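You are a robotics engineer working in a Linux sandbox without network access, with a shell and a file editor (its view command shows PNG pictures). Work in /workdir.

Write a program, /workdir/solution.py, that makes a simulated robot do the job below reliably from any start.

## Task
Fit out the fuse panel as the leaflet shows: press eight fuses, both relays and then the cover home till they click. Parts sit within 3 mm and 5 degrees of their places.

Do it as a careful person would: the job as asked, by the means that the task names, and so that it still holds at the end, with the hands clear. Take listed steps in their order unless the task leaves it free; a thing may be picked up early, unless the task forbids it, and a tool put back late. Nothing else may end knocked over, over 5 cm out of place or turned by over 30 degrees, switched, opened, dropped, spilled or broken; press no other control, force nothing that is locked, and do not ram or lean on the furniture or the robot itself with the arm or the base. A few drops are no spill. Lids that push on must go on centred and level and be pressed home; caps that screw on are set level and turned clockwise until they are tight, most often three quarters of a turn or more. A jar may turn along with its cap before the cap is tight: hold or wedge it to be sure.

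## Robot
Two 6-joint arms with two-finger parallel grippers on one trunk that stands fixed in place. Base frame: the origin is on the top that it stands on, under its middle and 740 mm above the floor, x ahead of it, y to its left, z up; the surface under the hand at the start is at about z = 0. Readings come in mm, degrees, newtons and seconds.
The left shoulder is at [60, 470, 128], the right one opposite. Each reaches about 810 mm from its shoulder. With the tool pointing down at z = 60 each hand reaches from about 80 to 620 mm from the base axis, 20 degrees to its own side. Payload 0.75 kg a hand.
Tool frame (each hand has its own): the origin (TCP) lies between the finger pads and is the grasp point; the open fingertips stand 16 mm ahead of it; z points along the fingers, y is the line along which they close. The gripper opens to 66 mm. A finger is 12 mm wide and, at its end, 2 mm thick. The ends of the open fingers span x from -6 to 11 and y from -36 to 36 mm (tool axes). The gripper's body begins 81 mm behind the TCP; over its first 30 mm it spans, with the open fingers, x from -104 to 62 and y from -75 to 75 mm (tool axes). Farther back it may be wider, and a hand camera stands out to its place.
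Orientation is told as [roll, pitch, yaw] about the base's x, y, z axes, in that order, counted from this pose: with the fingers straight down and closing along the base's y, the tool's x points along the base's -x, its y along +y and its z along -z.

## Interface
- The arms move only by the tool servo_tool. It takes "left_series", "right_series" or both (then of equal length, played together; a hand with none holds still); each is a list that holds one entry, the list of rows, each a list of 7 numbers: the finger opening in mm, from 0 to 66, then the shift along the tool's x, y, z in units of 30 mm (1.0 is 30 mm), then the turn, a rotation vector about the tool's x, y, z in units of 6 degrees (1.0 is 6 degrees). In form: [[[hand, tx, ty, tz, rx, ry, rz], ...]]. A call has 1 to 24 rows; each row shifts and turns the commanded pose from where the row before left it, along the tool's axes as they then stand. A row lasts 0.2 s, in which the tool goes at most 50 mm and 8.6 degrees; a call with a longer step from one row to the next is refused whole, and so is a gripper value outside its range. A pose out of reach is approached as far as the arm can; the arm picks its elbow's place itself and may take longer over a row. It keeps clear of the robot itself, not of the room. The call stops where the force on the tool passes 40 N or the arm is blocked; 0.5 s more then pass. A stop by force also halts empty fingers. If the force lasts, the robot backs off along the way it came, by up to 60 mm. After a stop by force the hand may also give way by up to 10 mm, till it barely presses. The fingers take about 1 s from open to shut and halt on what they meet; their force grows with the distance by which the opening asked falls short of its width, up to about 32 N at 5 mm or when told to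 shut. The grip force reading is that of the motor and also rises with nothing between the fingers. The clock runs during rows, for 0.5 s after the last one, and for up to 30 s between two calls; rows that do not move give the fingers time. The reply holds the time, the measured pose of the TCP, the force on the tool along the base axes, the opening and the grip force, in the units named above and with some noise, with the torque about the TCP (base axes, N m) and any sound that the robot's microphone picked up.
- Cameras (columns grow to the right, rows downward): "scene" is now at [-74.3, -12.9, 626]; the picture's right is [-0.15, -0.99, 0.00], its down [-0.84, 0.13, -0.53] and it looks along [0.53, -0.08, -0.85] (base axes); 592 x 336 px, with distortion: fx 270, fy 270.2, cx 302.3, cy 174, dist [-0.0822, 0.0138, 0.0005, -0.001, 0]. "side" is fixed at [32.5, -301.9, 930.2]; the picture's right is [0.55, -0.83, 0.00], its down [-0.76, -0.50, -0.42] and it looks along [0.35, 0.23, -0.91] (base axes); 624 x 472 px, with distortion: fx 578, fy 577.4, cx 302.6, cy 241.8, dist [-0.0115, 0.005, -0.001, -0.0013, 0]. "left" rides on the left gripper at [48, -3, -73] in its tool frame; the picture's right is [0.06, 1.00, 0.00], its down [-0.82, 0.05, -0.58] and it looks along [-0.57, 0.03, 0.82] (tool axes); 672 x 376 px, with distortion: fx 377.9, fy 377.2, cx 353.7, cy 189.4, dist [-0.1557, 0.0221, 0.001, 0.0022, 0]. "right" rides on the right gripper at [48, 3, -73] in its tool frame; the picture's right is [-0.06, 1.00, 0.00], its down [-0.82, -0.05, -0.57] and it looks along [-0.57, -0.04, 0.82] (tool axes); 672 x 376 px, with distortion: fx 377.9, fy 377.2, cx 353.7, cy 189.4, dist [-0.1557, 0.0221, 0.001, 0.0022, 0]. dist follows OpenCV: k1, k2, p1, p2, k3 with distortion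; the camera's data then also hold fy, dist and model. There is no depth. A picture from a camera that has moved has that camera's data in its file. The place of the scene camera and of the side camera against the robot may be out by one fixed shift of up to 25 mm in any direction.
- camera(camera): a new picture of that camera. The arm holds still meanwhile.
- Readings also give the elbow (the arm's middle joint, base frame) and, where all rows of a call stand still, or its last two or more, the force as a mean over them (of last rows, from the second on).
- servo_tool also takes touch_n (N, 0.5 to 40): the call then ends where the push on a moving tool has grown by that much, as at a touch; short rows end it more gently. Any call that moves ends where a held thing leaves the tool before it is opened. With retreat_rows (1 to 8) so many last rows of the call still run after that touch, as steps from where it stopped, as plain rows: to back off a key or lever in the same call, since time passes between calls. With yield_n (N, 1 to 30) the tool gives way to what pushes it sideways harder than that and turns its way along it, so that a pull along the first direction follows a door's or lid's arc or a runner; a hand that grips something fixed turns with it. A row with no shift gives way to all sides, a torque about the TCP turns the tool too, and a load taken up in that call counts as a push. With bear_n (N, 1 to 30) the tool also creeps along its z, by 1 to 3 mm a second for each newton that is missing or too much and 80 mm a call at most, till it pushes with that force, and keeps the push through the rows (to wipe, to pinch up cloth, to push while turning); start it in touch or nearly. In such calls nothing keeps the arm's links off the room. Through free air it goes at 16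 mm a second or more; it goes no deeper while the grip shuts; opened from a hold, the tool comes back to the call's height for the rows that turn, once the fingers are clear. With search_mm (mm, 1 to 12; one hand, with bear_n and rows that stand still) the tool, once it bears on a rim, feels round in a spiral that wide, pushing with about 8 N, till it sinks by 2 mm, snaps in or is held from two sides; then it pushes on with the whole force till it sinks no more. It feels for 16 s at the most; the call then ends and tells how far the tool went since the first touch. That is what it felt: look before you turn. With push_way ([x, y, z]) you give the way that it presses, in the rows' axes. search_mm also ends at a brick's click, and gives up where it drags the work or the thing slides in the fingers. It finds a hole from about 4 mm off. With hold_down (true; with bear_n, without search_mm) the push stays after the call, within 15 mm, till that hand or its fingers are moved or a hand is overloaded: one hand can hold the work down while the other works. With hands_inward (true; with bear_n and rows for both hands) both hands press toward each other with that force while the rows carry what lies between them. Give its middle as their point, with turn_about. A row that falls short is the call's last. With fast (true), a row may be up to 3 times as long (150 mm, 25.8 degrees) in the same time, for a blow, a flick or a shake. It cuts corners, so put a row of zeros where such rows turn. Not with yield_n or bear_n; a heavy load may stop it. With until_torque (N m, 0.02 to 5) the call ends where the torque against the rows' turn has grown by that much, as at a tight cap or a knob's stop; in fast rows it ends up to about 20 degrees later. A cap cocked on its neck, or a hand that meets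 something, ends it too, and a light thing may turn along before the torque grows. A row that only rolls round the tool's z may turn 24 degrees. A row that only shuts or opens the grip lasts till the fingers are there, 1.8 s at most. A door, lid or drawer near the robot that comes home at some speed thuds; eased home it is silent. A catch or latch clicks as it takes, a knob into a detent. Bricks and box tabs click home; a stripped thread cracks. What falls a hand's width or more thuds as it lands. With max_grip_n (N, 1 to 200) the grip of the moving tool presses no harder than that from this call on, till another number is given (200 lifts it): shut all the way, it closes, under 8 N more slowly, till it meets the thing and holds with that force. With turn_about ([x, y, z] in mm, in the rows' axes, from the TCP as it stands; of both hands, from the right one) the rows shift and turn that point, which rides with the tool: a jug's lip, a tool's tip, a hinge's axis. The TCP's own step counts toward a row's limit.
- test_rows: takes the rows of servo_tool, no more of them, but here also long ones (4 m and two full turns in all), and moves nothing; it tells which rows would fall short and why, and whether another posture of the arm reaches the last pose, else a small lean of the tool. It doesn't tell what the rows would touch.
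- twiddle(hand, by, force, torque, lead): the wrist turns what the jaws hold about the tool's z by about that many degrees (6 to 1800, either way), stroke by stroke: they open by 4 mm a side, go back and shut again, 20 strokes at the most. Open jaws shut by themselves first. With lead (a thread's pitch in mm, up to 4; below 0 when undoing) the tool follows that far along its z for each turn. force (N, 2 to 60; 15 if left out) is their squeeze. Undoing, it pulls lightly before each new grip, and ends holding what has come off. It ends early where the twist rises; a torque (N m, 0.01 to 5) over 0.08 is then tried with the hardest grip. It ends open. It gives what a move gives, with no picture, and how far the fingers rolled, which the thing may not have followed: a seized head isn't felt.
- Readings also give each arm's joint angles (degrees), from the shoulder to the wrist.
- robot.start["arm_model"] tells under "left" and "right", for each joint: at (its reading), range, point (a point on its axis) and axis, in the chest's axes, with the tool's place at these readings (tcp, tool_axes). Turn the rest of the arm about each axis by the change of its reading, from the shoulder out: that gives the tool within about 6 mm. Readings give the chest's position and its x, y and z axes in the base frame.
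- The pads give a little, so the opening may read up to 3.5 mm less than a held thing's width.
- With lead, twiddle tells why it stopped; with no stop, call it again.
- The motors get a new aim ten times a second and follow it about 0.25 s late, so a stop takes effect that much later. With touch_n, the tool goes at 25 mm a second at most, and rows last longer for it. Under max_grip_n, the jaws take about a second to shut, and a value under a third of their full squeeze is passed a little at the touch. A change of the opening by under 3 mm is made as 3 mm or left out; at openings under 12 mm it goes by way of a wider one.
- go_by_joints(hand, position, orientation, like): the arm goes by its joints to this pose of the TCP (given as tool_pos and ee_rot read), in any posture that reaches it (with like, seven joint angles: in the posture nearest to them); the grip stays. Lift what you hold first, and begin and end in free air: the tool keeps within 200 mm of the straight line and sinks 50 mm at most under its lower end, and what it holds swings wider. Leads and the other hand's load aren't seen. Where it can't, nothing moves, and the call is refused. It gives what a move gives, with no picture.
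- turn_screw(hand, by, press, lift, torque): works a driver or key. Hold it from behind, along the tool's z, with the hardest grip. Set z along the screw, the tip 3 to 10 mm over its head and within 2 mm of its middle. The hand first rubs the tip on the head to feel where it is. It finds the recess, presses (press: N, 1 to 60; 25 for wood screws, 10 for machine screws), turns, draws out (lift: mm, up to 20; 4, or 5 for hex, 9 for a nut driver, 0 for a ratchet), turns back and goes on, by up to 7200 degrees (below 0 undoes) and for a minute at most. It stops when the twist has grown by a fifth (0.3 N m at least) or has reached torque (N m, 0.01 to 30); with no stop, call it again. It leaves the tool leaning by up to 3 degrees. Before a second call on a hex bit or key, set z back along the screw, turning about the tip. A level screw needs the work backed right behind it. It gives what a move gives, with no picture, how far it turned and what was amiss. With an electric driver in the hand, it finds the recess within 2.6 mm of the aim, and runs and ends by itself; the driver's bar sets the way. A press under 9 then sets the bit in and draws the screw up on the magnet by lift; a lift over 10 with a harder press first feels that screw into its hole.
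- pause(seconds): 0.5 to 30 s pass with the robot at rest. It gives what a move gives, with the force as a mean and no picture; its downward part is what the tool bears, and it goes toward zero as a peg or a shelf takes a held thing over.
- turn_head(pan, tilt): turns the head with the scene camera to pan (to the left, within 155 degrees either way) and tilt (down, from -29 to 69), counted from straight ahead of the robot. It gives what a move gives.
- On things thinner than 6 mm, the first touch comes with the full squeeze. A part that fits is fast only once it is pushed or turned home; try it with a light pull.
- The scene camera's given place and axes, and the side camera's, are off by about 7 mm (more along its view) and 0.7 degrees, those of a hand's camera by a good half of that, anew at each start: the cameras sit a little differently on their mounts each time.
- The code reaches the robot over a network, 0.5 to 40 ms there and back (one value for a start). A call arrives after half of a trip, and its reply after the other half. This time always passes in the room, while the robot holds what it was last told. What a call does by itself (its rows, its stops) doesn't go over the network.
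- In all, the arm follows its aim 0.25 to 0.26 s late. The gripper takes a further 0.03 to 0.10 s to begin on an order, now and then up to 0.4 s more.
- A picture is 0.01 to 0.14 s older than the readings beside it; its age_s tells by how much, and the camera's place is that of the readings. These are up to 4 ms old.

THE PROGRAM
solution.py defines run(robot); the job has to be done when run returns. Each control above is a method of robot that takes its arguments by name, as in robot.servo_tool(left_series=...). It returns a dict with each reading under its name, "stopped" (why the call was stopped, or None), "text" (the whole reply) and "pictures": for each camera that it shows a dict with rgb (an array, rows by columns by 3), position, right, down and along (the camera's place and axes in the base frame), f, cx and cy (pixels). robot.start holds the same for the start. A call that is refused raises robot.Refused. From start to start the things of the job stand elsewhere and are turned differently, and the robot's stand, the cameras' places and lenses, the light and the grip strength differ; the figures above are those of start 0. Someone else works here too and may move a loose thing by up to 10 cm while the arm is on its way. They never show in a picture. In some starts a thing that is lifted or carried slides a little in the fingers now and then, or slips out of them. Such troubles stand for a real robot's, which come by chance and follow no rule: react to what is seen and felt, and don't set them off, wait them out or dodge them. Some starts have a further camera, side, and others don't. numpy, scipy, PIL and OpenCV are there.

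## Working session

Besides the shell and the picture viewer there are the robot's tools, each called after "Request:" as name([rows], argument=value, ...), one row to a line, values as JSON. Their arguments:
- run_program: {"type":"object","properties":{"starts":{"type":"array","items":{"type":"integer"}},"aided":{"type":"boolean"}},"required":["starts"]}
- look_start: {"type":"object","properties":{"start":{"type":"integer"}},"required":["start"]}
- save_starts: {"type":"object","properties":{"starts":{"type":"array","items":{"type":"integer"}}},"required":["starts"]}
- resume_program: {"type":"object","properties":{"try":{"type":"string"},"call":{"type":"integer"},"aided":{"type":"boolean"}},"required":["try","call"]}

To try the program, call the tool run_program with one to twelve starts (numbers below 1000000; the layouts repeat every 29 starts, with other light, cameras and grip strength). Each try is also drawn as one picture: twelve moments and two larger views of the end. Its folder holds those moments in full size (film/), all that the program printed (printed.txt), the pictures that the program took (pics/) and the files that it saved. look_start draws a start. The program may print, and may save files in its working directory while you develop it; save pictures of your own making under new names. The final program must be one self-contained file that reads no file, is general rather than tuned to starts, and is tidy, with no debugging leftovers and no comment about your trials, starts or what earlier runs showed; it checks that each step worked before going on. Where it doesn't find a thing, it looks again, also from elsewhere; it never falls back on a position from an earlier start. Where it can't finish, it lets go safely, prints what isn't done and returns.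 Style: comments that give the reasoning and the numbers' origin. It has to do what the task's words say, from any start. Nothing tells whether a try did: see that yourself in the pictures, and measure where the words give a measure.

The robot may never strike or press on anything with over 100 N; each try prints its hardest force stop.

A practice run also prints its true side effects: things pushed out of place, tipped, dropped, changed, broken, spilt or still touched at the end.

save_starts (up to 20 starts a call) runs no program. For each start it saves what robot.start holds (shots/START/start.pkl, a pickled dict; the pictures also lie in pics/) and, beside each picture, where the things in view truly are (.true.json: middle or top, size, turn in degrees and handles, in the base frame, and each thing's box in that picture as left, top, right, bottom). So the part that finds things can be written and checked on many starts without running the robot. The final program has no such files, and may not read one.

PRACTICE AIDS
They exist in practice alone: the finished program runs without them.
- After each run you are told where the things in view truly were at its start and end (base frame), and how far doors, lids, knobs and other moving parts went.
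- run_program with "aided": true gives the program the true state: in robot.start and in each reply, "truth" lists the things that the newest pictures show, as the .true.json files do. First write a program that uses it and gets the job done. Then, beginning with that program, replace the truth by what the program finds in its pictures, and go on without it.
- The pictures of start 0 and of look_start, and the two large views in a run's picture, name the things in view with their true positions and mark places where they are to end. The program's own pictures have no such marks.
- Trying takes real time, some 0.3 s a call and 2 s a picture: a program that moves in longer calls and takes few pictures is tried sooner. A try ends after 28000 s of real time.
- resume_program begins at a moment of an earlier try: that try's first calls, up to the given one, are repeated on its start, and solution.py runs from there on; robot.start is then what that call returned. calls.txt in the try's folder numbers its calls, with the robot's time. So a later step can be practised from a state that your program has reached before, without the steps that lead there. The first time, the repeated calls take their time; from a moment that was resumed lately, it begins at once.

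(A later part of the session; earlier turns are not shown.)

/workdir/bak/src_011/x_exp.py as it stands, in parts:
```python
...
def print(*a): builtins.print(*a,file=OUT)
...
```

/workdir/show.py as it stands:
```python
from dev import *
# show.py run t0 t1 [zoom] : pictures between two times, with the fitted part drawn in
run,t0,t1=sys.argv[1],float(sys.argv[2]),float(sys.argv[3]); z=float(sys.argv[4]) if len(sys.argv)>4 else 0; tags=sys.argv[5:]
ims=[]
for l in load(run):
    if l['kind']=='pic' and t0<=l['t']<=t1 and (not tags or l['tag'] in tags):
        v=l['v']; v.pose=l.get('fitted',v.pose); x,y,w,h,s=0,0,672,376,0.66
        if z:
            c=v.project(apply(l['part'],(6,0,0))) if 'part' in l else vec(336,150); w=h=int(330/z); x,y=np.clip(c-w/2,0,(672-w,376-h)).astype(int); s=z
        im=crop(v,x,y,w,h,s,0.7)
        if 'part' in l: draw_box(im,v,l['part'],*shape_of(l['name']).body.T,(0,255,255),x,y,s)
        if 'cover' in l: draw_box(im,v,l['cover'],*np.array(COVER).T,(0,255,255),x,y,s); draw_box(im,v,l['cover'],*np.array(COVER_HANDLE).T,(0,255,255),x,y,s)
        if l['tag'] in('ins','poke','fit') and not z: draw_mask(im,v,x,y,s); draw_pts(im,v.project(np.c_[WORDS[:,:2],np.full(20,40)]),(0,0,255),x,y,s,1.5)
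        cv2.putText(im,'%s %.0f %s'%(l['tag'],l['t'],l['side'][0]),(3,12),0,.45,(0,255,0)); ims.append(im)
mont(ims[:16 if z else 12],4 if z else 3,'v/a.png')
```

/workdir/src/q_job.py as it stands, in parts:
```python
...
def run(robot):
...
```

Request:
run_program(starts=[8,10,11,14,16,18,19,21,22,25,27,28], aided=true)

```text
start 8: the program ran to its end; ended at 1260 s after 1005 calls; force stops 0; side effects: none; picture: runs/018_start8/film.png
truly, at the start (base frame, mm): red blade fuse middle [251.0, -161.0, 3.0], turned 15.0 degrees; blue blade fuse middle [343.0, -356.0, 3.0], turned 71.0 degrees; orange blade fuse middle [493.0, -6.0, 3.0], turned 100.0 degrees; green blade fuse middle [277.0, 68.0, 3.0], turned -164.0 degrees; brown blade fuse middle [462.0, -184.0, 3.0], turned -51.0 degrees; yellow blade fuse middle [354.0, -192.0, 3.0], turned 36.0 degrees; red blade fuse middle [204.0, -337.0, 3.0], turned -138.0 degrees; blue blade fuse middle [216.0, -77.0, 3.0], turned 58.0 degrees; relay middle [479.0, -118.0, 8.0], turned -43.0 degrees; relay middle [426.0, -349.0, 8.0], turned -35.0 degrees; clear panel cover middle [299.0, 187.0, 28.0], turned 0.0 degrees; purple blade fuse middle [335.0, -239.0, 18.0], turned -90.0 degrees; white blade fuse middle [263.0, -281.0, 18.0], turned -90.0 degrees; fuse holder middle [355.0, -260.0, 9.0], turned -90.0 degrees; small pumpkin roll middle [265.0, -520.0, 37.0], turned -90.0 degrees; mill paddle middle [325.0, 325.0, 62.0], turned -90.0 degrees
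truly, at the end (base frame, mm): red blade fuse middle [385.0, 12.0, 40.0], turned 90.0 degrees; blue blade fuse middle [385.0, -21.0, 40.0], turned 90.0 degrees; orange blade fuse middle [385.0, -54.0, 40.0], turned 90.0 degrees; green blade fuse middle [385.0, -87.0, 40.0], turned 90.0 degrees; brown blade fuse middle [338.0, 12.0, 40.0], turned 90.0 degrees; yellow blade fuse middle [338.0, -21.0, 40.0], turned 90.0 degrees; red blade fuse middle [338.0, -54.0, 40.0], turned 90.0 degrees; blue blade fuse middle [338.0, -87.0, 40.0], turned 90.0 degrees; relay middle [338.0, -129.0, 47.0], turned 90.0 degrees; relay middle [385.0, -128.0, 46.0], turned 90.0 degrees; clear panel cover middle [355.0, -60.0, 58.0], turned 90.0 degrees; food mill bowl middle [377.0, 565.0, 66.0], turned -90.0 degrees; small pumpkin roll middle [265.0, -520.0, 37.0], turned -90.0 degrees; sugared slate board middle [265.0, -520.0, 4.0], turned -90.0 degrees; mill paddle middle [325.0, 325.0, 62.0], turned -90.0 degrees; bearing sleeve middle [410.0, 360.0, 32.0], turned -90.0 degrees
Setback: the part has slid in the fingers
Setback: the part has slid in the fingers

start 10: the program ran to its end; ended at 1152 s after 890 calls; force stops 0; side effects: none; picture: runs/018_start10/film.png
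truly, at the start (base frame, mm): red blade fuse middle [239.0, -131.0, 3.0], turned -118.0 degrees; blue blade fuse middle [271.0, -9.0, 3.0], turned -105.0 degrees; orange blade fuse middle [228.0, -13.0, 3.0], turned -174.0 degrees; green blade fuse middle [166.0, -27.0, 3.0], turned -123.0 degrees; brown blade fuse middle [478.0, 86.0, 3.0], turned 46.0 degrees; yellow blade fuse middle [367.0, -193.0, 3.0], turned -47.0 degrees; red blade fuse middle [329.0, -358.0, 3.0], turned -118.0 degrees; blue blade fuse middle [207.0, -218.0, 3.0], turned 133.0 degrees; relay middle [442.0, -46.0, 8.0], turned 2.0 degrees; relay middle [127.0, -80.0, 8.0], turned 151.0 degrees; clear panel cover middle [345.0, 152.0, 28.0], turned -175.0 degrees; purple blade fuse middle [335.0, -239.0, 18.0], turned -90.0 degrees; white blade fuse middle [263.0, -281.0, 18.0], turned -90.0 degrees; fuse holder middle [355.0, -260.0, 9.0], turned -90.0 degrees; mill paddle middle [325.0, 325.0, 62.0], turned -90.0 degrees; brass crank nut middle [410.0, 290.0, 16.0], turned -90.0 degrees
truly, at the end (base frame, mm): red blade fuse middle [338.0, -54.0, 40.0], turned 90.0 degrees; blue blade fuse middle [385.0, -22.0, 41.0], turned 90.0 degrees; orange blade fuse middle [385.0, -54.0, 40.0], turned 90.0 degrees; green blade fuse middle [385.0, -87.0, 41.0], turned 90.0 degrees; brown blade fuse middle [338.0, 12.0, 41.0], turned 90.0 degrees; yellow blade fuse middle [338.0, -21.0, 41.0], turned 90.0 degrees; red blade fuse middle [385.0, 12.0, 41.0], turned 90.0 degrees; blue blade fuse middle [338.0, -87.0, 41.0], turned 90.0 degrees; relay middle [338.0, -128.0, 47.0], turned 90.0 degrees; relay middle [385.0, -128.0, 47.0], turned 90.0 degrees; clear panel cover middle [355.0, -60.0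, 58.0], turned -90.0 degrees; food mill bowl middle [377.0, 565.0, 66.0], turned -90.0 degrees; small pumpkin roll middle [265.0, -520.0, 37.0], turned -90.0 degrees; sugared slate board middle [265.0, -520.0, 4.0], turned -90.0 degrees; mill paddle middle [325.0, 325.0, 62.0], turned -90.0 degrees; bearing sleeve middle [410.0, 360.0, 32.0], turned -90.0 degrees
Setback: the part is no longer there

start 11: the program ran to its end; ended at 1011 s after 758 calls; force stops 0; side effects: none; picture: runs/018_start11/film.png
truly, at the start (base frame, mm): red blade fuse middle [463.0, -68.0, 3.0], turned -164.0 degrees; blue blade fuse middle [449.0, -116.0, 3.0], turned -126.0 degrees; orange blade fuse middle [459.0, -438.0, 3.0], turned -14.0 degrees; green blade fuse middle [173.0, -228.0, 3.0], turned -5.0 degrees; brown blade fuse middle [510.0, -386.0, 3.0], turned -73.0 degrees; yellow blade fuse middle [179.0, -174.0, 3.0], turned -3.0 degrees; red blade fuse middle [351.0, 38.0, 3.0], turned 84.0 degrees; blue blade fuse middle [358.0, -241.0, 3.0], turned 177.0 degrees; relay middle [222.0, -103.0, 8.0], turned -89.0 degrees; relay middle [114.0, -153.0, 8.0], turned -33.0 degrees; clear panel cover middle [378.0, 131.0, 28.0], turned -4.0 degrees; purple blade fuse middle [335.0, -289.0, 18.0], turned -90.0 degrees; white blade fuse middle [263.0, -331.0, 18.0], turned -90.0 degrees; mill paddle middle [325.0, 275.0, 62.0], turned -90.0 degrees; brass crank nut middle [410.0, 240.0, 16.0], turned -90.0 degrees; fuse holder middle [355.0, -310.0, 9.0], turned -90.0 degrees
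truly, at the end (base frame, mm): red blade fuse middle [385.0, -38.0, 40.0], turned 90.0 degrees; blue blade fuse middle [338.0, -137.0, 40.0], turned 90.0 degrees; orange blade fuse middle [385.0, -104.0, 40.0], turned 90.0 degrees; green blade fuse middle [385.0, -137.0, 41.0], turned 90.0 degrees; brown blade fuse middle [338.0, -38.0, 41.0], turned 90.0 degrees; yellow blade fuse middle [338.0, -71.0, 40.0], turned 90.0 degrees; red blade fuse middle [338.0, -104.0, 40.0], turned 90.0 degrees; blue blade fuse middle [385.0, -71.0, 41.0], turned 90.0 degrees; relay middle [338.0, -178.0, 46.0], turned 90.0 degrees; relay middle [385.0, -178.0, 46.0], turned 90.0 degrees; clear panel cover middle [355.0, -110.0, 58.0], turned -90.0 degrees; food mill bowl middle [377.0, 516.0, 66.0], turned -90.0 degrees; small pumpkin roll middle [265.0, -570.0, 37.0], turned -90.0 degrees; white blade fuse middle [263.0, -331.0, 18.0], turned -90.0 degrees; sugared slate board middle [265.0, -570.0, 4.0], turned -90.0 degrees; mill paddle middle [325.0, 275.0, 62.0], turned -90.0 degrees

start 14: the program ran to its end; ended at 1215 s after 953 calls; force stops 0; side effects: none; picture: runs/018_start14/film.png
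truly, at the start (base frame, mm): red blade fuse middle [507.0, -317.0, 3.0], turned 65.0 degrees; blue blade fuse middle [481.0, 14.0, 3.0], turned 153.0 degrees; orange blade fuse middle [485.0, -171.0, 3.0], turned -5.0 degrees; green blade fuse middle [583.0, -317.0, 3.0], turned 154.0 degrees; brown blade fuse middle [424.0, -342.0, 3.0], turned -118.0 degrees; yellow blade fuse middle [458.0, -114.0, 3.0], turned 6.0 degrees; red blade fuse middle [360.0, -341.0, 3.0], turned 67.0 degrees; blue blade fuse middle [222.0, 5.0, 3.0], turned 148.0 degrees; relay middle [205.0, -259.0, 8.0], turned 10.0 degrees; relay middle [173.0, -43.0, 8.0], turned -42.0 degrees; clear panel cover middle [330.0, 160.0, 28.0], turned 3.0 degrees; food mill bowl middle [377.0, 566.0, 66.0], turned -90.0 degrees; bearing sleeve middle [410.0, 360.0, 32.0], turned -90.0 degrees; thumb nut middle [465.0, 365.0, 16.0], turned -90.0 degrees; mill paddle middle [325.0, 325.0, 62.0], turned -90.0 degrees; mill parts board middle [365.0, 325.0, 10.0], turned -90.0 degrees
truly, at the end (base frame, mm): red blade fuse middle [385.0, 12.0, 41.0], turned 90.0 degrees; blue blade fuse middle [385.0, -21.0, 40.0], turned 90.0 degrees; orange blade fuse middle [385.0, -54.0, 40.0], turned 90.0 degrees; green blade fuse middle [385.0, -87.0, 41.0], turned 90.0 degrees; brown blade fuse middle [338.0, 12.0, 41.0], turned 90.0 degrees; yellow blade fuse middle [338.0, -21.0, 41.0], turned 90.0 degrees; red blade fuse middle [338.0, -54.0, 40.0], turned 90.0 degrees; blue blade fuse middle [338.0, -87.0, 40.0], turned 90.0 degrees; relay middle [338.0, -129.0, 47.0], turned 90.0 degrees; relay middle [385.0, -128.0, 47.0], turned 90.0 degrees; clear panel cover middle [355.0, -60.0, 58.0], turned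 90.0 degrees; food mill bowl middle [377.0, 566.0, 66.0], turned -90.0 degrees; small pumpkin roll middle [265.0, -520.0, 37.0], turned -90.0 degrees; sugared slate board middle [265.0, -520.0, 4.0], turned -90.0 degrees; mill paddle middle [325.0, 325.0, 62.0], turned -90.0 degrees; bearing sleeve middle [410.0, 360.0, 32.0], turned -90.0 degrees
Setback: the part stands in its socket but has not clicked
Setback: the part is no longer there

start 16: the program ran to its end; ended at 1315 s after 1008 calls; force stops 1, the hardest at 40 N; side effects: none; picture: runs/018_start16/film.png
truly, at the start (base frame, mm): red blade fuse middle [235.0, -127.0, 3.0], turned 95.0 degrees; blue blade fuse middle [192.0, -205.0, 3.0], turned 22.0 degrees; orange blade fuse middle [234.0, -181.0, 3.0], turned -104.0 degrees; green blade fuse middle [438.0, -386.0, 3.0], turned -79.0 degrees; brown blade fuse middle [203.0, -43.0, 3.0], turned 129.0 degrees; yellow blade fuse middle [489.0, -197.0, 3.0], turned -3.0 degrees; red blade fuse middle [426.0, -199.0, 3.0], turned -84.0 degrees; blue blade fuse middle [151.0, -144.0, 3.0], turned 146.0 degrees; relay middle [373.0, -192.0, 8.0], turned 57.0 degrees; relay middle [479.0, -146.0, 8.0], turned -39.0 degrees; clear panel cover middle [340.0, 161.0, 28.0], turned -8.0 degrees; purple blade fuse middle [335.0, -239.0, 18.0], turned -90.0 degrees; fuse holder middle [355.0, -260.0, 9.0], turned -90.0 degrees; white blade fuse middle [263.0, -281.0, 18.0], turned -90.0 degrees; brass crank nut middle [410.0, 290.0, 16.0], turned -90.0 degrees; leaflet middle [629.0, -60.0, 133.0], turned -90.0 degrees
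truly, at the end (base frame, mm): red blade fuse middle [338.0, -54.0, 41.0], turned 90.0 degrees; blue blade fuse middle [338.0, -87.0, 41.0], turned 90.0 degrees; orange blade fuse middle [385.0, -54.0, 40.0], turned 90.0 degrees; green blade fuse middle [385.0, -87.0, 41.0], turned 90.0 degrees; brown blade fuse middle [338.0, 18.0, 43.0], turned 91.0 degrees; yellow blade fuse middle [338.0, -21.0, 40.0], turned 90.0 degrees; red blade fuse middle [385.0, 12.0, 41.0], turned 90.0 degrees; blue blade fuse middle [385.0, -21.0, 41.0], turned 90.0 degrees; relay middle [373.0, -192.0, 8.0], turned 57.0 degrees; relay middle [479.0, -146.0, 8.0], turned -39.0 degrees; clear panel cover middle [340.0, 161.0, 28.0], turned -8.0 degrees; food mill bowl middle [377.0, 566.0, 66.0], turned -90.0 degrees; small pumpkin roll middle [265.0, -520.0, 37.0], turned -90.0 degrees; sugared slate board middle [265.0, -520.0, 4.0], turned -90.0 degrees; mill paddle middle [325.0, 325.0, 62.0], turned -90.0 degrees; bearing sleeve middle [410.0, 360.0, 32.0], turned -90.0 degrees
Setback: the part has slid in the fingers
Setback: stopped in row 12 (right hand): the held thing left the tool; the commanded pose is now the measured one
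Setback: the part is no longer there
Setback: the part is no longer there
Setback: the part has slid in the fingers
Setback: the part has slid in the fingers
Setback: the part stands in its socket but has not clicked
Setback: stopped in row 1 (right hand): the force on the tool passed its limit at 40 N (the readings are from after the stop); the commanded pose is now the measured one
Setback: the part is no longer there
Setback: the part does not click
Not done: brown at -17, 72 mm from the panel's middle; relay at 30, -68 mm from the panel's middle; relay at -17, -68 mm from the panel's middle; the cover

start 18: the program ran to its end; ended at 1127 s after 863 calls; force stops 0; side effects: none; picture: runs/018_start18/film.png
truly, at the start (base frame, mm): red blade fuse middle [333.0, -194.0, 3.0], turned 151.0 degrees; blue blade fuse middle [242.0, -54.0, 3.0], turned 40.0 degrees; orange blade fuse middle [246.0, 11.0, 3.0], turned -62.0 degrees; green blade fuse middle [468.0, -60.0, 3.0], turned -71.0 degrees; brown blade fuse middle [487.0, -137.0, 3.0], turned -24.0 degrees; yellow blade fuse middle [441.0, -138.0, 3.0], turned 46.0 degrees; red blade fuse middle [251.0, -344.0, 3.0], turned 36.0 degrees; blue blade fuse middle [244.0, -176.0, 3.0], turned -29.0 degrees; relay middle [473.0, -14.0, 8.0], turned 164.0 degrees; relay middle [446.0, 44.0, 13.0], turned -47.0 degrees; clear panel cover middle [346.0, 157.0, 28.0], turned 9.0 degrees; purple blade fuse middle [335.0, -239.0, 18.0], turned -90.0 degrees; white blade fuse middle [263.0, -281.0, 18.0], turned -90.0 degrees; fuse holder middle [355.0, -260.0, 9.0], turned -90.0 degrees; brass crank nut middle [410.0, 290.0, 16.0], turned -90.0 degrees; thumb nut middle [465.0, 285.0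, 16.0], turned -90.0 degrees
truly, at the end (base frame, mm): red blade fuse middle [385.0, 12.0, 40.0], turned 90.0 degrees; blue blade fuse middle [338.0, -87.0, 41.0], turned 90.0 degrees; orange blade fuse middle [385.0, -54.0, 40.0], turned 90.0 degrees; green blade fuse middle [385.0, -87.0, 40.0], turned 90.0 degrees; brown blade fuse middle [338.0, 12.0, 40.0], turned 90.0 degrees; yellow blade fuse middle [338.0, -21.0, 40.0], turned 90.0 degrees; red blade fuse middle [338.0, -54.0, 41.0], turned 90.0 degrees; blue blade fuse middle [385.0, -21.0, 40.0], turned 90.0 degrees; relay middle [385.0, -128.0, 47.0], turned 90.0 degrees; relay middle [338.0, -128.0, 47.0], turned 90.0 degrees; clear panel cover middle [355.0, -60.0, 58.0], turned 90.0 degrees; food mill bowl middle [377.0, 565.0, 66.0], turned -90.0 degrees; small pumpkin roll middle [265.0, -520.0, 37.0], turned -90.0 degrees; sugared slate board middle [265.0, -520.0, 4.0], turned -90.0 degrees; mill paddle middle [325.0, 325.0, 62.0], turned -90.0 degrees; bearing sleeve middle [410.0, 360.0, 32.0], turned -90.0 degrees
Setback: the part is no longer there
Setback: the part is no longer there

start 19: the program ran to its end; ended at 1108 s after 834 calls; force stops 0; side effects: none; picture: runs/018_start19/film.png
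truly, at the start (base frame, mm): red blade fuse middle [150.0, -316.0, 3.0], turned 161.0 degrees; blue blade fuse middle [417.0, -374.0, 3.0], turned 94.0 degrees; orange blade fuse middle [346.0, -372.0, 3.0], turned 71.0 degrees; green blade fuse middle [148.0, -43.0, 3.0], turned -102.0 degrees; brown blade fuse middle [131.0, -199.0, 3.0], turned 50.0 degrees; yellow blade fuse middle [94.0, -117.0, 3.0], turned 73.0 degrees; red blade fuse middle [222.0, 58.0, 3.0], turned 70.0 degrees; blue blade fuse middle [192.0, -9.0, 3.0], turned -75.0 degrees; relay middle [165.0, -91.0, 8.0], turned -109.0 degrees; relay middle [354.0, -193.0, 12.0], turned 17.0 degrees; clear panel cover middle [369.0, 129.0, 28.0], turned -13.0 degrees; small pumpkin roll middle [265.0, -520.0, 37.0], turned -90.0 degrees; sugared slate board middle [265.0, -520.0, 4.0], turned -90.0 degrees; white blade fuse middle [263.0, -281.0, 18.0], turned -90.0 degrees; fuse holder middle [355.0, -260.0, 9.0], turned -90.0 degrees; purple blade fuse middle [335.0, -239.0, 18.0], turned -90.0 degrees
truly, at the end (base frame, mm): red blade fuse middle [385.0, 12.0, 40.0], turned 90.0 degrees; blue blade fuse middle [338.0, -87.0, 40.0], turned 90.0 degrees; orange blade fuse middle [385.0, -54.0, 41.0], turned 90.0 degrees; green blade fuse middle [385.0, -87.0, 41.0], turned 90.0 degrees; brown blade fuse middle [338.0, 16.0, 43.0], turned 89.0 degrees; yellow blade fuse middle [338.0, -21.0, 41.0], turned 90.0 degrees; red blade fuse middle [338.0, -54.0, 40.0], turned 90.0 degrees; blue blade fuse middle [385.0, -21.0, 41.0], turned 90.0 degrees; relay middle [165.0, -91.0, 8.0], turned -109.0 degrees; relay middle [354.0, -193.0, 12.0], turned 17.0 degrees; clear panel cover middle [369.0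, 129.0, 28.0], turned -13.0 degrees; food mill bowl middle [377.0, 566.0, 66.0], turned -90.0 degrees; small pumpkin roll middle [265.0, -520.0, 37.0], turned -90.0 degrees; sugared slate board middle [265.0, -520.0, 4.0], turned -90.0 degrees; mill paddle middle [325.0, 325.0, 62.0], turned -90.0 degrees; bearing sleeve middle [410.0, 360.0, 32.0], turned -90.0 degrees
Setback: the part stands in its socket but has not clicked
Setback: the part does not click
Setback: the part does not click
Setback: the part does not click
Setback: the part does not click
Setback: the part does not click
Setback: the part does not click
Setback: the part does not click
Not done: brown at -17, 72 mm from the panel's middle; relay at 30, -68 mm from the panel's middle; relay at -17, -68 mm from the panel's middle; the cover

start 21: the program ran to its end; ended at 1356 s after 1079 calls; force stops 0; side effects: none; picture: runs/018_start21/film.png
truly, at the start (base frame, mm): red blade fuse middle [451.0, -22.0, 3.0], turned 4.0 degrees; blue blade fuse middle [484.0, -161.0, 3.0], turned -145.0 degrees; orange blade fuse middle [264.0, -23.0, 3.0], turned 119.0 degrees; green blade fuse middle [179.0, -67.0, 3.0], turned -85.0 degrees; brown blade fuse middle [252.0, -335.0, 3.0], turned 89.0 degrees; yellow blade fuse middle [473.0, -374.0, 3.0], turned -128.0 degrees; red blade fuse middle [473.0, -96.0, 3.0], turned 25.0 degrees; blue blade fuse middle [490.0, -22.0, 3.0], turned -145.0 degrees; relay middle [206.0, -81.0, 8.0], turned -79.0 degrees; relay middle [241.0, -177.0, 8.0], turned 16.0 degrees; clear panel cover middle [388.0, 159.0, 28.0], turned -2.0 degrees; purple blade fuse middle [335.0, -239.0, 18.0], turned -90.0 degrees; white blade fuse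 middle [263.0, -281.0, 18.0], turned -90.0 degrees; fuse holder middle [355.0, -260.0, 9.0], turned -90.0 degrees; brass crank nut middle [410.0, 290.0, 16.0], turned -90.0 degrees; mill paddle middle [325.0, 325.0, 62.0], turned -90.0 degrees
truly, at the end (base frame, mm): red blade fuse middle [338.0, -54.0, 41.0], turned 90.0 degrees; blue blade fuse middle [385.0, -21.0, 40.0], turned 90.0 degrees; orange blade fuse middle [385.0, -54.0, 40.0], turned 90.0 degrees; green blade fuse middle [385.0, -87.0, 41.0], turned 90.0 degrees; brown blade fuse middle [338.0, 12.0, 40.0], turned 90.0 degrees; yellow blade fuse middle [338.0, -22.0, 41.0], turned 90.0 degrees; red blade fuse middle [385.0, 12.0, 41.0], turned 90.0 degrees; blue blade fuse middle [338.0, -87.0, 40.0], turned 90.0 degrees; relay middle [385.0, -128.0, 47.0], turned 90.0 degrees; relay middle [338.0, -128.0, 47.0], turned 90.0 degrees; clear panel cover middle [355.0, -60.0, 58.0], turned -90.0 degrees; food mill bowl middle [377.0, 565.0, 66.0], turned -90.0 degrees; small pumpkin roll middle [265.0, -520.0, 37.0], turned -90.0 degrees; sugared slate board middle [265.0, -520.0, 4.0], turned -90.0 degrees; mill paddle middle [325.0, 325.0, 62.0], turned -90.0 degrees; bearing sleeve middle [410.0, 360.0, 32.0], turned -90.0 degrees
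Setback: the part has slid in the fingers
Setback: the fingers shut on nothing
Setback: stopped in row 20 (right hand): the held thing left the tool; the commanded pose is now the measured one
Setback: the part has slid in the fingers
Setback: the part has slid in the fingers

start 22: the program ran to its end; ended at 1553 s after 1266 calls; force stops 0; side effects: none; picture: runs/018_start22/film.png
truly, at the start (base frame, mm): red blade fuse middle [227.0, -57.0, 3.0], turned 23.0 degrees; blue blade fuse middle [455.0, -72.0, 3.0], turned 18.0 degrees; orange blade fuse middle [439.0, 152.0, 3.0], turned 135.0 degrees; green blade fuse middle [487.0, -113.0, 3.0], turned -45.0 degrees; brown blade fuse middle [493.0, 4.0, 3.0], turned -176.0 degrees; yellow blade fuse middle [465.0, -155.0, 3.0], turned 99.0 degrees; red blade fuse middle [359.0, -338.0, 3.0], turned 78.0 degrees; blue blade fuse middle [504.0, -172.0, 3.0], turned 90.0 degrees; relay middle [409.0, -412.0, 8.0], turned 52.0 degrees; relay middle [211.0, -109.0, 8.0], turned 58.0 degrees; clear panel cover middle [199.0, 91.0, 28.0], turned -79.0 degrees; purple blade fuse middle [335.0, -239.0, 18.0], turned -90.0 degrees; fuse holder middle [355.0, -260.0, 9.0], turned -90.0 degrees; white blade fuse middle [263.0, -281.0, 18.0], turned -90.0 degrees; small pumpkin roll middle [265.0, -520.0, 37.0], turned -90.0 degrees; brass crank nut middle [410.0, 290.0, 16.0], turned -90.0 degrees
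truly, at the end (base frame, mm): red blade fuse middle [338.0, -54.0, 41.0], turned 90.0 degrees; blue blade fuse middle [385.0, -21.0, 40.0], turned 90.0 degrees; orange blade fuse middle [385.0, -54.0, 40.0], turned 90.0 degrees; green blade fuse middle [385.0, -87.0, 40.0], turned 90.0 degrees; brown blade fuse middle [338.0, 12.0, 41.0], turned -90.0 degrees; yellow blade fuse middle [338.0, -21.0, 40.0], turned 90.0 degrees; red blade fuse middle [385.0, 12.0, 40.0], turned 90.0 degrees; blue blade fuse middle [338.0, -87.0, 41.0], turned 90.0 degrees; relay middle [338.0, -129.0, 47.0], turned 90.0 degrees; relay middle [385.0, -129.0, 47.0], turned 90.0 degrees; clear panel cover middle [355.0, -60.0, 58.0], turned 90.0 degrees; food mill bowl middle [377.0, 566.0, 66.0], turned -90.0 degrees; small pumpkin roll middle [265.0, -520.0, 37.0], turned -90.0 degrees; sugared slate board middle [265.0, -520.0, 4.0], turned -90.0 degrees; mill paddle middle [325.0, 325.0, 62.0], turned -90.0 degrees; bearing sleeve middle [410.0, 360.0, 32.0], turned -90.0 degrees
Setback: the part has slid in the fingers
Setback: the part stands in its socket but has not clicked
Setback: the part stands in its socket but has not clicked
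Setback: stopped in row 18 (right hand): the held thing left the tool; the commanded pose is now the measured one
Setback: the part has slid in the fingers
Setback: the part stands in its socket but has not clicked
Setback: the part has slid in the fingers
Setback: the part has slid in the fingers
Setback: stopped in row 7 (left hand): the held thing left the tool; the commanded pose is now the measured one

start 25: the program ran to its end; ended at 706 s after 590 calls; force stops 0; side effects: none; picture: runs/018_start25/film.png
truly, at the start (base frame, mm): red blade fuse middle [284.0, -415.0, 3.0], turned -6.0 degrees; blue blade fuse middle [281.0, -251.0, 3.0], turned -173.0 degrees; orange blade fuse middle [470.0, 28.0, 3.0], turned 178.0 degrees; green blade fuse middle [229.0, -183.0, 3.0], turned 49.0 degrees; brown blade fuse middle [464.0, -265.0, 3.0], turned -73.0 degrees; yellow blade fuse middle [371.0, -270.0, 3.0], turned -129.0 degrees; red blade fuse middle [420.0, -455.0, 3.0], turned 133.0 degrees; blue blade fuse middle [478.0, -337.0, 3.0], turned 53.0 degrees; relay middle [541.0, -412.0, 8.0], turned -38.0 degrees; relay middle [202.0, -125.0, 8.0], turned -19.0 degrees; clear panel cover middle [251.0, 73.0, 28.0], turned 5.0 degrees; food mill bowl middle [377.0, 516.0, 66.0], turned -90.0 degrees; bearing sleeve middle [410.0, 310.0, 32.0], turned -90.0 degrees; thumb nut middle [465.0, 315.0, 16.0], turned -90.0 degrees; leaflet middle [629.0, 490.0, 133.0], turned -90.0 degrees; mill paddle middle [325.0, 275.0, 62.0], turned -90.0 degrees
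truly, at the end (base frame, mm): red blade fuse middle [284.0, -415.0, 3.0], turned -6.0 degrees; blue blade fuse middle [390.0, -71.0, 44.0], turned 90.0 degrees; orange blade fuse middle [385.0, -104.0, 40.0], turned 90.0 degrees; green blade fuse middle [385.0, -137.0, 40.0], turned 90.0 degrees; brown blade fuse middle [464.0, -265.0, 3.0], turned -73.0 degrees; yellow blade fuse middle [371.0, -270.0, 3.0], turned -129.0 degrees; red blade fuse middle [420.0, -455.0, 3.0], turned 133.0 degrees; blue blade fuse middle [478.0, -337.0, 3.0], turned 53.0 degrees; relay middle [541.0, -412.0, 8.0], turned -38.0 degrees; relay middle [202.0, -125.0, 8.0], turned -19.0 degrees; clear panel cover middle [251.0, 73.0, 28.0], turned 5.0 degrees; food mill bowl middle [377.0, 516.0, 66.0], turned -90.0 degrees; small pumpkin roll middle [265.0, -570.0, 37.0], turned -90.0 degrees; white blade fuse middle [227.0, -342.0, 18.0], turned -93.0 degrees; sugared slate board middle [265.0, -570.0, 4.0], turned -90.0 degrees; mill paddle middle [325.0, 275.0, 62.0], turned -90.0 degrees
Setback: the part is no longer there
Setback: the part stands in its socket but has not clicked
Setback: the part does not click
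Setback: the part does not click
Setback: the part does not click
Setback: the part does not click
Setback: the part does not click
Setback: the part does not click
Setback: the part does not click
Not done: blue at 30, 39 mm from the panel's middle; red at 30, 72 mm from the panel's middle; blue at -17, -27 mm from the panel's middle; red at -17, 6 mm from the panel's middle; yellow at -17, 39 mm from the panel's middle; brown at -17, 72 mm from the panel's middle; relay at 30, -68 mm from the panel's middle; relay at -17, -68 mm from the panel's middle; the cover

start 27: the program ran to its end; ended at 1098 s after 848 calls; force stops 0; side effects: none; picture: runs/018_start27/film.png
truly, at the start (base frame, mm): red blade fuse middle [133.0, -285.0, 3.0], turned 41.0 degrees; blue blade fuse middle [212.0, -203.0, 3.0], turned 121.0 degrees; orange blade fuse middle [496.0, -33.0, 3.0], turned -40.0 degrees; green blade fuse middle [409.0, -431.0, 3.0], turned 105.0 degrees; brown blade fuse middle [504.0, -313.0, 3.0], turned 163.0 degrees; yellow blade fuse middle [274.0, -228.0, 8.0], turned -51.0 degrees; red blade fuse middle [484.0, -143.0, 3.0], turned 105.0 degrees; blue blade fuse middle [468.0, -202.0, 3.0], turned -139.0 degrees; relay middle [394.0, 68.0, 8.0], turned 31.0 degrees; relay middle [522.0, -423.0, 8.0], turned 89.0 degrees; clear panel cover middle [253.0, 104.0, 28.0], turned -10.0 degrees; purple blade fuse middle [330.0, -315.0, 18.0], turned -107.0 degrees; fuse holder middle [343.0, -341.0, 9.0], turned -107.0 degrees; white blade fuse middle [249.0, -333.0, 18.0], turned -107.0 degrees; brass crank nut middle [410.0, 240.0, 16.0], turned -90.0 degrees; mill paddle middle [325.0, 275.0, 62.0], turned -90.0 degrees
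truly, at the end (base frame, mm): red blade fuse middle [338.0, -104.0, 40.0], turned 90.0 degrees; blue blade fuse middle [338.0, -137.0, 41.0], turned 90.0 degrees; orange blade fuse middle [385.0, -104.0, 40.0], turned 90.0 degrees; green blade fuse middle [385.0, -137.0, 40.0], turned 90.0 degrees; brown blade fuse middle [338.0, -38.0, 41.0], turned 90.0 degrees; yellow blade fuse middle [338.0, -71.0, 40.0], turned 90.0 degrees; red blade fuse middle [385.0, -38.0, 40.0], turned 90.0 degrees; blue blade fuse middle [385.0, -71.0, 40.0], turned 90.0 degrees; relay middle [338.0, -179.0, 47.0], turned 90.0 degrees; relay middle [385.0, -178.0, 47.0], turned 90.0 degrees; clear panel cover middle [355.0, -110.0, 58.0], turned 90.0 degrees; food mill bowl middle [377.0, 515.0, 66.0], turned -90.0 degrees; small pumpkin roll middle [265.0, -570.0, 37.0], turned -90.0 degrees; white blade fuse middle [249.0, -333.0, 18.0], turned -107.0 degrees; sugared slate board middle [265.0, -570.0, 4.0], turned -90.0 degrees; fuse holder middle [343.0, -341.0, 9.0], turned -107.0 degrees
Setback: the part has slid in the fingers
Setback: the fingers landed on something

start 28: the program ran to its end; ended at 1026 s after 797 calls; force stops 0; side effects: none; picture: runs/018_start28/film.png
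truly, at the start (base frame, mm): red blade fuse middle [475.0, -50.0, 3.0], turned 19.0 degrees; blue blade fuse middle [200.0, -322.0, 3.0], turned -43.0 degrees; orange blade fuse middle [477.0, 41.0, 3.0], turned -98.0 degrees; green blade fuse middle [245.0, -115.0, 3.0], turned -36.0 degrees; brown blade fuse middle [167.0, -16.0, 3.0], turned -129.0 degrees; yellow blade fuse middle [436.0, -198.0, 3.0], turned -107.0 degrees; red blade fuse middle [256.0, 3.0, 3.0], turned -62.0 degrees; blue blade fuse middle [351.0, -366.0, 3.0], turned -7.0 degrees; relay middle [482.0, -148.0, 8.0], turned 36.0 degrees; relay middle [370.0, -195.0, 8.0], turned -110.0 degrees; clear panel cover middle [177.0, 120.0, 28.0], turned 8.0 degrees; purple blade fuse middle [335.0, -239.0, 18.0], turned -90.0 degrees; white blade fuse middle [263.0, -281.0, 18.0], turned -90.0 degrees; fuse holder middle [355.0, -260.0, 9.0], turned -90.0 degrees; brass crank nut middle [410.0, 290.0, 16.0], turned -90.0 degrees; mill paddle middle [325.0, 325.0, 62.0], turned -90.0 degrees
truly, at the end (base frame, mm): red blade fuse middle [385.0, 12.0, 41.0], turned 90.0 degrees; blue blade fuse middle [338.0, -87.0, 41.0], turned 90.0 degrees; orange blade fuse middle [385.0, -54.0, 40.0], turned 90.0 degrees; green blade fuse middle [385.0, -87.0, 41.0], turned 90.0 degrees; brown blade fuse middle [338.0, 12.0, 41.0], turned 90.0 degrees; yellow blade fuse middle [338.0, -21.0, 40.0], turned 90.0 degrees; red blade fuse middle [338.0, -54.0, 40.0], turned 90.0 degrees; blue blade fuse middle [385.0, -21.0, 41.0], turned 90.0 degrees; relay middle [385.0, -128.0, 47.0], turned 90.0 degrees; relay middle [338.0, -129.0, 47.0], turned 90.0 degrees; clear panel cover middle [355.0, -60.0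, 58.0], turned 90.0 degrees; food mill bowl middle [377.0, 565.0, 66.0], turned -90.0 degrees; small pumpkin roll middle [265.0, -520.0, 37.0], turned -90.0 degrees; mill paddle middle [325.0, 325.0, 62.0], turned -90.0 degrees; sugared slate board middle [265.0, -520.0, 4.0], turned -90.0 degrees; bearing sleeve middle [410.0, 360.0, 32.0], turned -90.0 degrees
```

```bash
cd /workdir; cat > bad.py <<'E'
import sys,subprocess
# only the lines of dg.py that are unusual
import re
out=subprocess.run(['python3','dg.py']+sys.argv[1:],capture_output=True,text=True).stdout
for l in out.splitlines():
    p=re.findall(r' p(\d+)/(\d+)N',l)
    if l.endswith(' OK') and 'MISSED' not in l and 'HEARD' not in l and all(int(a)<=12 for a,b in p): continue
    if ' drag ' in l: continue
    print(l.replace('the part ','').replace('SETBACK','SB')[:230])
E
python3 bad.py 018_start16 018_start19 018_start25 018_start22 018_start21 018_start14
```

```text
== runs/018_start16
312 gre Fr Tr45 g+0.4,-0.4 w4:0.4 w2:1.3 h-0.0 d[-0.1,-0.5]>[1.5,0.8]4.9 p18/35N w2:0.8 h-1.9 MISSED w3:1.3 h-0.1 d[-2.1,-3.4]>[0.1,1.0]8.0 p24/35N w4:0.5 h-0.7 OK
398 ora Fr Tr45 g-0.3,-0.4 w5:0.2 w4:0.4 h1.2(0.56)
430 SB has slid in the fingers
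 Fr s1.6/1.5 HEARD:thud
485 STOPPED stopped in row 12 (right hand): the held thing left the tool; the commanded pose
485 SB stopped in row 12 (right hand): the held thing left the tool; the commanded pose is now the measured one
900 bro Fr Tl50 !take(0.42 0.5 -2.4 p-0)
916 SB is no longer there
946 bro Tl50 !take(0.30 1.9 -2.1 p-0)
959 SB is no longer there
989 bro Tl50 !t0(0.39 0.7 -1.3 p-0) !lift(0.98 2.3 1.9 p15) g-1.3,+1.3 w6:1.2 w6:0.3 h-0.1(0.56) d[-0.3,0.3]>[1.1,-0.5]6.2 p24/29N w5:0.2 h2.1(0.21) MISSED w2:0.3 h-1.1(0.40)
1025 SB has slid in the fingers
1086 bro Fr Tl50 !t0(0.35 0.5 -1.4 p-0) !lift(0.53 1.4 0.9 p-1) g+0.5,+1.8 w9:1.0 w9:0.4 h-1.0
1117 SB has slid in the fingers
1185 bro Fr Tl50 s1.5/-1.4 !t0(0.43 3.2 -3.1 p0) !lift(1.00 2.2 2.0 p14) g-2.4,+0.5 w7:1.6 w6:0.3 h-0.1(0.53) d[-0.1,0.6]>[0.2,-0.9]6.9 p24/31N w3:0.4 h-1.3(0.40) w9:1.4 h1.6(0.54)
1229 SB stands in its socket but has not clicked
 h1.3(0.57) w0:0.0 p24/32N
1257 STOPPED stopped in row 1 (right hand): the force on the tool passed its limit at 40 N (t
1257 SB stopped in row 1 (right hand): the force on the tool passed its limit at 40 N (the readings are from after the stop); the commanded pose is no
 Fl !pick(0.33 2.0 1.3 p-1)
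1277 SB is no longer there
 h0.7(0.47) w0:0.0 p27/31N
1306 SB does not click
1315 END cpu 82
== runs/018_start19
416 ora Fr Tr45 g-0.5,-0.0 w4:0.3 w3:0.7 h0.1 d[0.4,0.6]>[0.4,0.6]13.8 p18/21N w4:0.2 h-0.3 OK
810 bro Fr Tl48 !t0(0.58 0.5 1.0 p-0) !lift(0.83 0.5 0.8 p14) g-1.3,+0.7 w9:1.3 w8:0.4 h-0.1(0.53) d[-0.2,0.1]>[0.4,0.1]10.2 p24/29N w5:0.5 h1.0(0.40) w9:1.2 h0.4(0.49)
853 SB stands in its socket but has not clicked
 h0.2(0.50) w0:0.0 p27/31N
883 SB does not click
 h0.4(0.51) w0:0.0 p27/36N
918 SB does not click
 h0.2(0.50) w0:0.0 p24/33N
954 SB does not click
 h0.3(0.50) w0:0.0 p27/36N
991 SB does not click
 h0.2(0.50) w0:0.0 p24/33N
1026 SB does not click
 h0.2(0.50) w0:0.0 p24/28N
1062 SB does not click
 h0.3(0.50) w0:0.0 p27/38N
1099 SB does not click
1108 END cpu 61
== runs/018_start25
 Fl(l-15) !pick(0.00 0.0 0.0 p0)
333 SB is no longer there
486 blu Fr Tr45 g+0.3,-0.4 w5:0.8 w2:0.6 h-0.5 d[0.2,0.7]>[1.0,1.5]7.7 p18/34N w2:0.3 h-0.7(0.16) MISSED w2:0.1 h-0.3(0.48) d[0.4,-1.5]>[0.4,-1.5]13.1 p24/29N w2:0.4 h0.4(0.46) w4:1.5 h2.8(0.50)
526 SB stands in its socket but has not clicked
 h1.3(0.51) w0:0.0 p21/34N
548 SB does not click
 h1.0(0.50) w0:0.0 p24/36N
573 SB does not click
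 h1.3(0.50) w0:0.0 p18/34N
596 SB does not click
 h1.1(0.50) w0:0.0 p27/36N
619 SB does not click
 h0.8(0.50) w0:0.0 p24/34N
647 SB does not click
 h1.3(0.50) w0:0.0 p24/38N
672 SB does not click
 h1.0(0.50) w0:0.0 p21/33N
697 SB does not click
706 END cpu 49
== runs/018_start22
389 ora Fl Tr45 g+0.5,+0.2 w8:0.9 w2:0.5 h-1.2
422 SB has slid in the fingers
453 ora Tr45 g+1.2,-0.2 w7:0.9 w2:0.8 h0.1 d[-0.1,-0.4]>[0.1,1.2]5.2 p18/33N w0:0.0 h-0.1 w4:0.6 h-0.9
493 SB stands in its socket but has not clicked
 h-0.2 w2:1.2 p6/14N RESULT poked orange 30.0 6
552 blu Fr(l30) Tr45 s2.0/-0.1 g+1.4,-0.2 w7:1.0 w2:0.5 h0.1 d[-0.4,-0.5]>[0.1,1.6]5.5 p18/33N w0:0.0 h-1.4(0.54) w2:0.4 h0.7(0.39)
595 SB stands in its socket but has not clicked
 h-0.1(0.50) w0:0.0 p9/17N RESULT poked blue 30.0 39
 Fr(l15)
758 STOPPED stopped in row 18 (right hand): the held thing left the tool; the commanded pose
758 SB stopped in row 18 (right hand): the held thing left the tool; the commanded pose is now the measured one
885 red Fr Fr Tr45 s0.7/1.1 g+0.5,-0.0 w12:1.3 w12:0.2 h-1.2
908 SB has slid in the fingers
938 red Tr45 s1.2/1.2 g+0.4,-0.0 w12:1.5 w11:0.3 h0.1 d[-0.6,0.2]>[0.4,1.0]3.0 p18/38N w9:0.3 h0.2 w12:1.0 h-0.3
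977 SB stands in its socket but has not clicked
 h-0.2 w0:0.0 p3/13N RESULT poked red -17.0 6
1110 bro Fl(l-30) s0.2/1.4 Tl48 s1.3/1.7 g+0.2,+0.1 w9:1.3 w9:0.2 h-1.1
1144 SB has slid in the fingers
1198 bro Fr(l15) Tl48 s0.9/1.5 g-0.9,+0.1 w9:1.5 w9:0.1 h1.1
1231 SB has slid in the fingers
 HEARD:thud
1239 STOPPED stopped in row 7 (left hand): the held thing left the tool; the commanded pose i
1239 SB stopped in row 7 (left hand): the held thing left the tool; the commanded pose is now the measured one
1445 rel Fr(l-30) Tr45 s1.9/-2.8 g-2.2,-3.0 w11:0.9 w11:0.3 h-0.3 d[0.4,-0.1]>[0.1,0.2]7.3 p18/35N MISSED w10:0.1 h-0.4 d[0.3,-0.5]>[1.1,-0.5]6.8 p18/35N MISSED w11:0.2 h-0.7 d[0.3,0.6]>[-0.3,0.8]6.4 p18/27N w11:0.6 h-0.5 OK
 w3:0.7 w3:0.3 w2:0.5 d[0.6,-0.3]>[0.6,-0.3]15.7 p21/14N RESULT cover
1553 END cpu 98
== runs/018_start21
321 gre Fr Tr45 g-0.3,+1.2 w6:0.8 w3:0.9 h0.0 d[0.1,-0.4]>[0.1,-0.4]13.0 p24/31N w3:0.4 h2.3(0.52) MISSED w4:0.7 h-1.2(0.51)
364 SB has slid in the fingers
 Fr(l15)
436 SB the fingers shut on nothing
538 ora Fl Fr Tr45 g-0.6,+0.6 w7:0.7 w2:1.0 h0.1 d[-0.0,-0.6]>[-0.0,-0.6]12.1 p18/22N w4:1.6 h-0.2 OK
 Fr HEARD:thud
897 STOPPED stopped in row 20 (right hand): the held thing left the tool; the commanded pose
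897 SB stopped in row 20 (right hand): the held thing left the tool; the commanded pose is now the measured one
917 yel Tr45 g-0.1,+0.1 w12:0.4 w10:0.4 h0.0 d[0.9,0.5]>[0.9,0.9]10.5 p15/20N w12:0.9 h-0.4 OK
986 bro Fr Tr48 g+0.1,-0.3 w9:0.5 w9:0.0 h-1.1
1007 SB has slid in the fingers
1071 bro Fr Tr48 g-0.3,+0.1 w10:1.1 w9:0.8 h-1.1
1091 SB has slid in the fingers
1154 bro Fr Tr48 g+0.7,-0.0 w9:0.7 w9:0.1 h-0.4 d[0.3,1.4]>[0.3,1.4]12.0 p18/22N w10:0.9 h-0.3 OK
1211 rel Fr Tr45 s1.7/-2.4 g-1.4,-2.4 w2:0.5 w2:1.1 h-0.1 d[0.0,0.0]>[-0.1,0.4]6.4 p15/26N w3:1.8 h-0.8 OK
1267 rel Fr s1.1/-1.7 Tr45 g-0.2,-0.3 w11:1.6 w10:0.4 h-0.1 d[-0.5,-0.5]>[1.1,0.2]5.2 p15/29N w11:1.2 h-1.2 OK
 s1.3/-0.6 w0:0.0 w3:0.8 w3:0.7 d[0.8,0.8]>[1.7,0.1]14.4 p18/26N RESULT cover
1356 END cpu 104
== runs/018_start14
404 ora Fr Tr45 s2.4/-0.9 g+1.2,+0.1 w5:0.8 w2:0.3 h0.1 d[-0.7,-1.0]>[1.0,2.8]5.6 p21/34N w2:0.2 h-1.1(0.52) w3:1.1 h1.6(0.34)
442 SB stands in its socket but has not clicked
 h-0.1(0.54) w0:0.0 p9/17N RESULT poked orange 30.0 6
513 blu Fl s0.3/-2.1 Tr45 !take(0.00 0.0 0.0 p0)
520 SB is no longer there
1121 rel Fr Tr45 s1.3/-1.2 g-1.6,-1.9 w7:1.2 w8:0.4 h-0.0 d[-0.6,-0.9]>[0.6,2.3]7.4 p18/37N MISSED w7:0.3 h-0.1 d[-0.1,0.1]>[0.2,1.1]5.1 p12/22N w9:1.4 h-0.5 OK
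 w3:1.1 w3:0.3 w4:0.3 d[0.1,-0.5]>[1.0,-0.3]6.7 p15/24N RESULT cover
1215 END cpu 84
```

```bash
cd /workdir && python3 show.py 018_start19 800 870 2.5 && cp v/a.png v/b.png && python3 show.py 018_start16 985 1230 2.5 take t0 lift ins up; awk '$1>=810 && $1<=855' runs/018_start19/out.txt | cut -c1-140
```

```text
810   examine brown 1 True [-169.73   10.87    2.46] [0. 0. 1.] 0.63 0.26
810 take brown [-169.73   10.87    2.46] left 48
822   refit take [0.72] [-3.38 -0.88 -0.76  0.91 -0.42  2.76]
832   sunk [0.   0.16 0.44] [ 1.9 -6.6  0.9]
832   refit t0 [0.58] [ 0.48  0.89  0.99  0.56 -0.06 -1.52]
833   gap 17.8
834   refit lift [0.83] [ 0.52 -0.02  0.83 -0.01 14.37 -0.47]
834   grip [4.18 0.   2.43] [2.9  0.01 3.12]
841   fix 9 [ 1.02  0.87 -0.05  0.25  0.13  0.03]
842   fix 8 [-0.37  0.21  0.6   0.2  -0.06 -0.06]
842   head 0.53 [ 0.19 -0.06]
843   down 9.4 [-0.18  0.08] 10.7 [ 2.4 -7.2  0.3]
844   down 7.4 [0.37 0.12] 10.2 [-0.5 -0.6  2.6]
845   press 3 [-20.25  73.05  54.03] [-0.8  2.2  6. ] 17.8
846   press 6 [-19.15  73.06  53.5 ] [-1.4  2.7 11.4] 18.0
846   press 9 [-16.1   73.03  51.28] [ 0.4  3.1 12.3] 18.0
847   press 12 [-14.21  73.02  49.58] [ 3.5 -4.8 16.7] 18.0
848   press 15 [-12.89  73.89  46.61] [ 4.1 -2.2 17.2] 18.0
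849   press 18 [-12.73  75.6   42.26] [ 1.6  2.5 18.8] 17.8
850   press 21 [-12.92  75.46  42.15] [ 4.  -6.9 27.6] 17.8
850   press 24 [-12.92  75.46  42.06] [ 2.4 -0.2 29.1] 17.8
851   fix 5 [ 0.49 -0.18  0.64 -0.08  0.12  0.04]
851   head 0.4 [-0.02  0.99]
853   fix 9 [0.39 1.1  0.84 0.42 0.08 0.01]
853   head 0.49 [-3.01  0.38]
853 SETBACK the part stands in its socket but has not clicked
```

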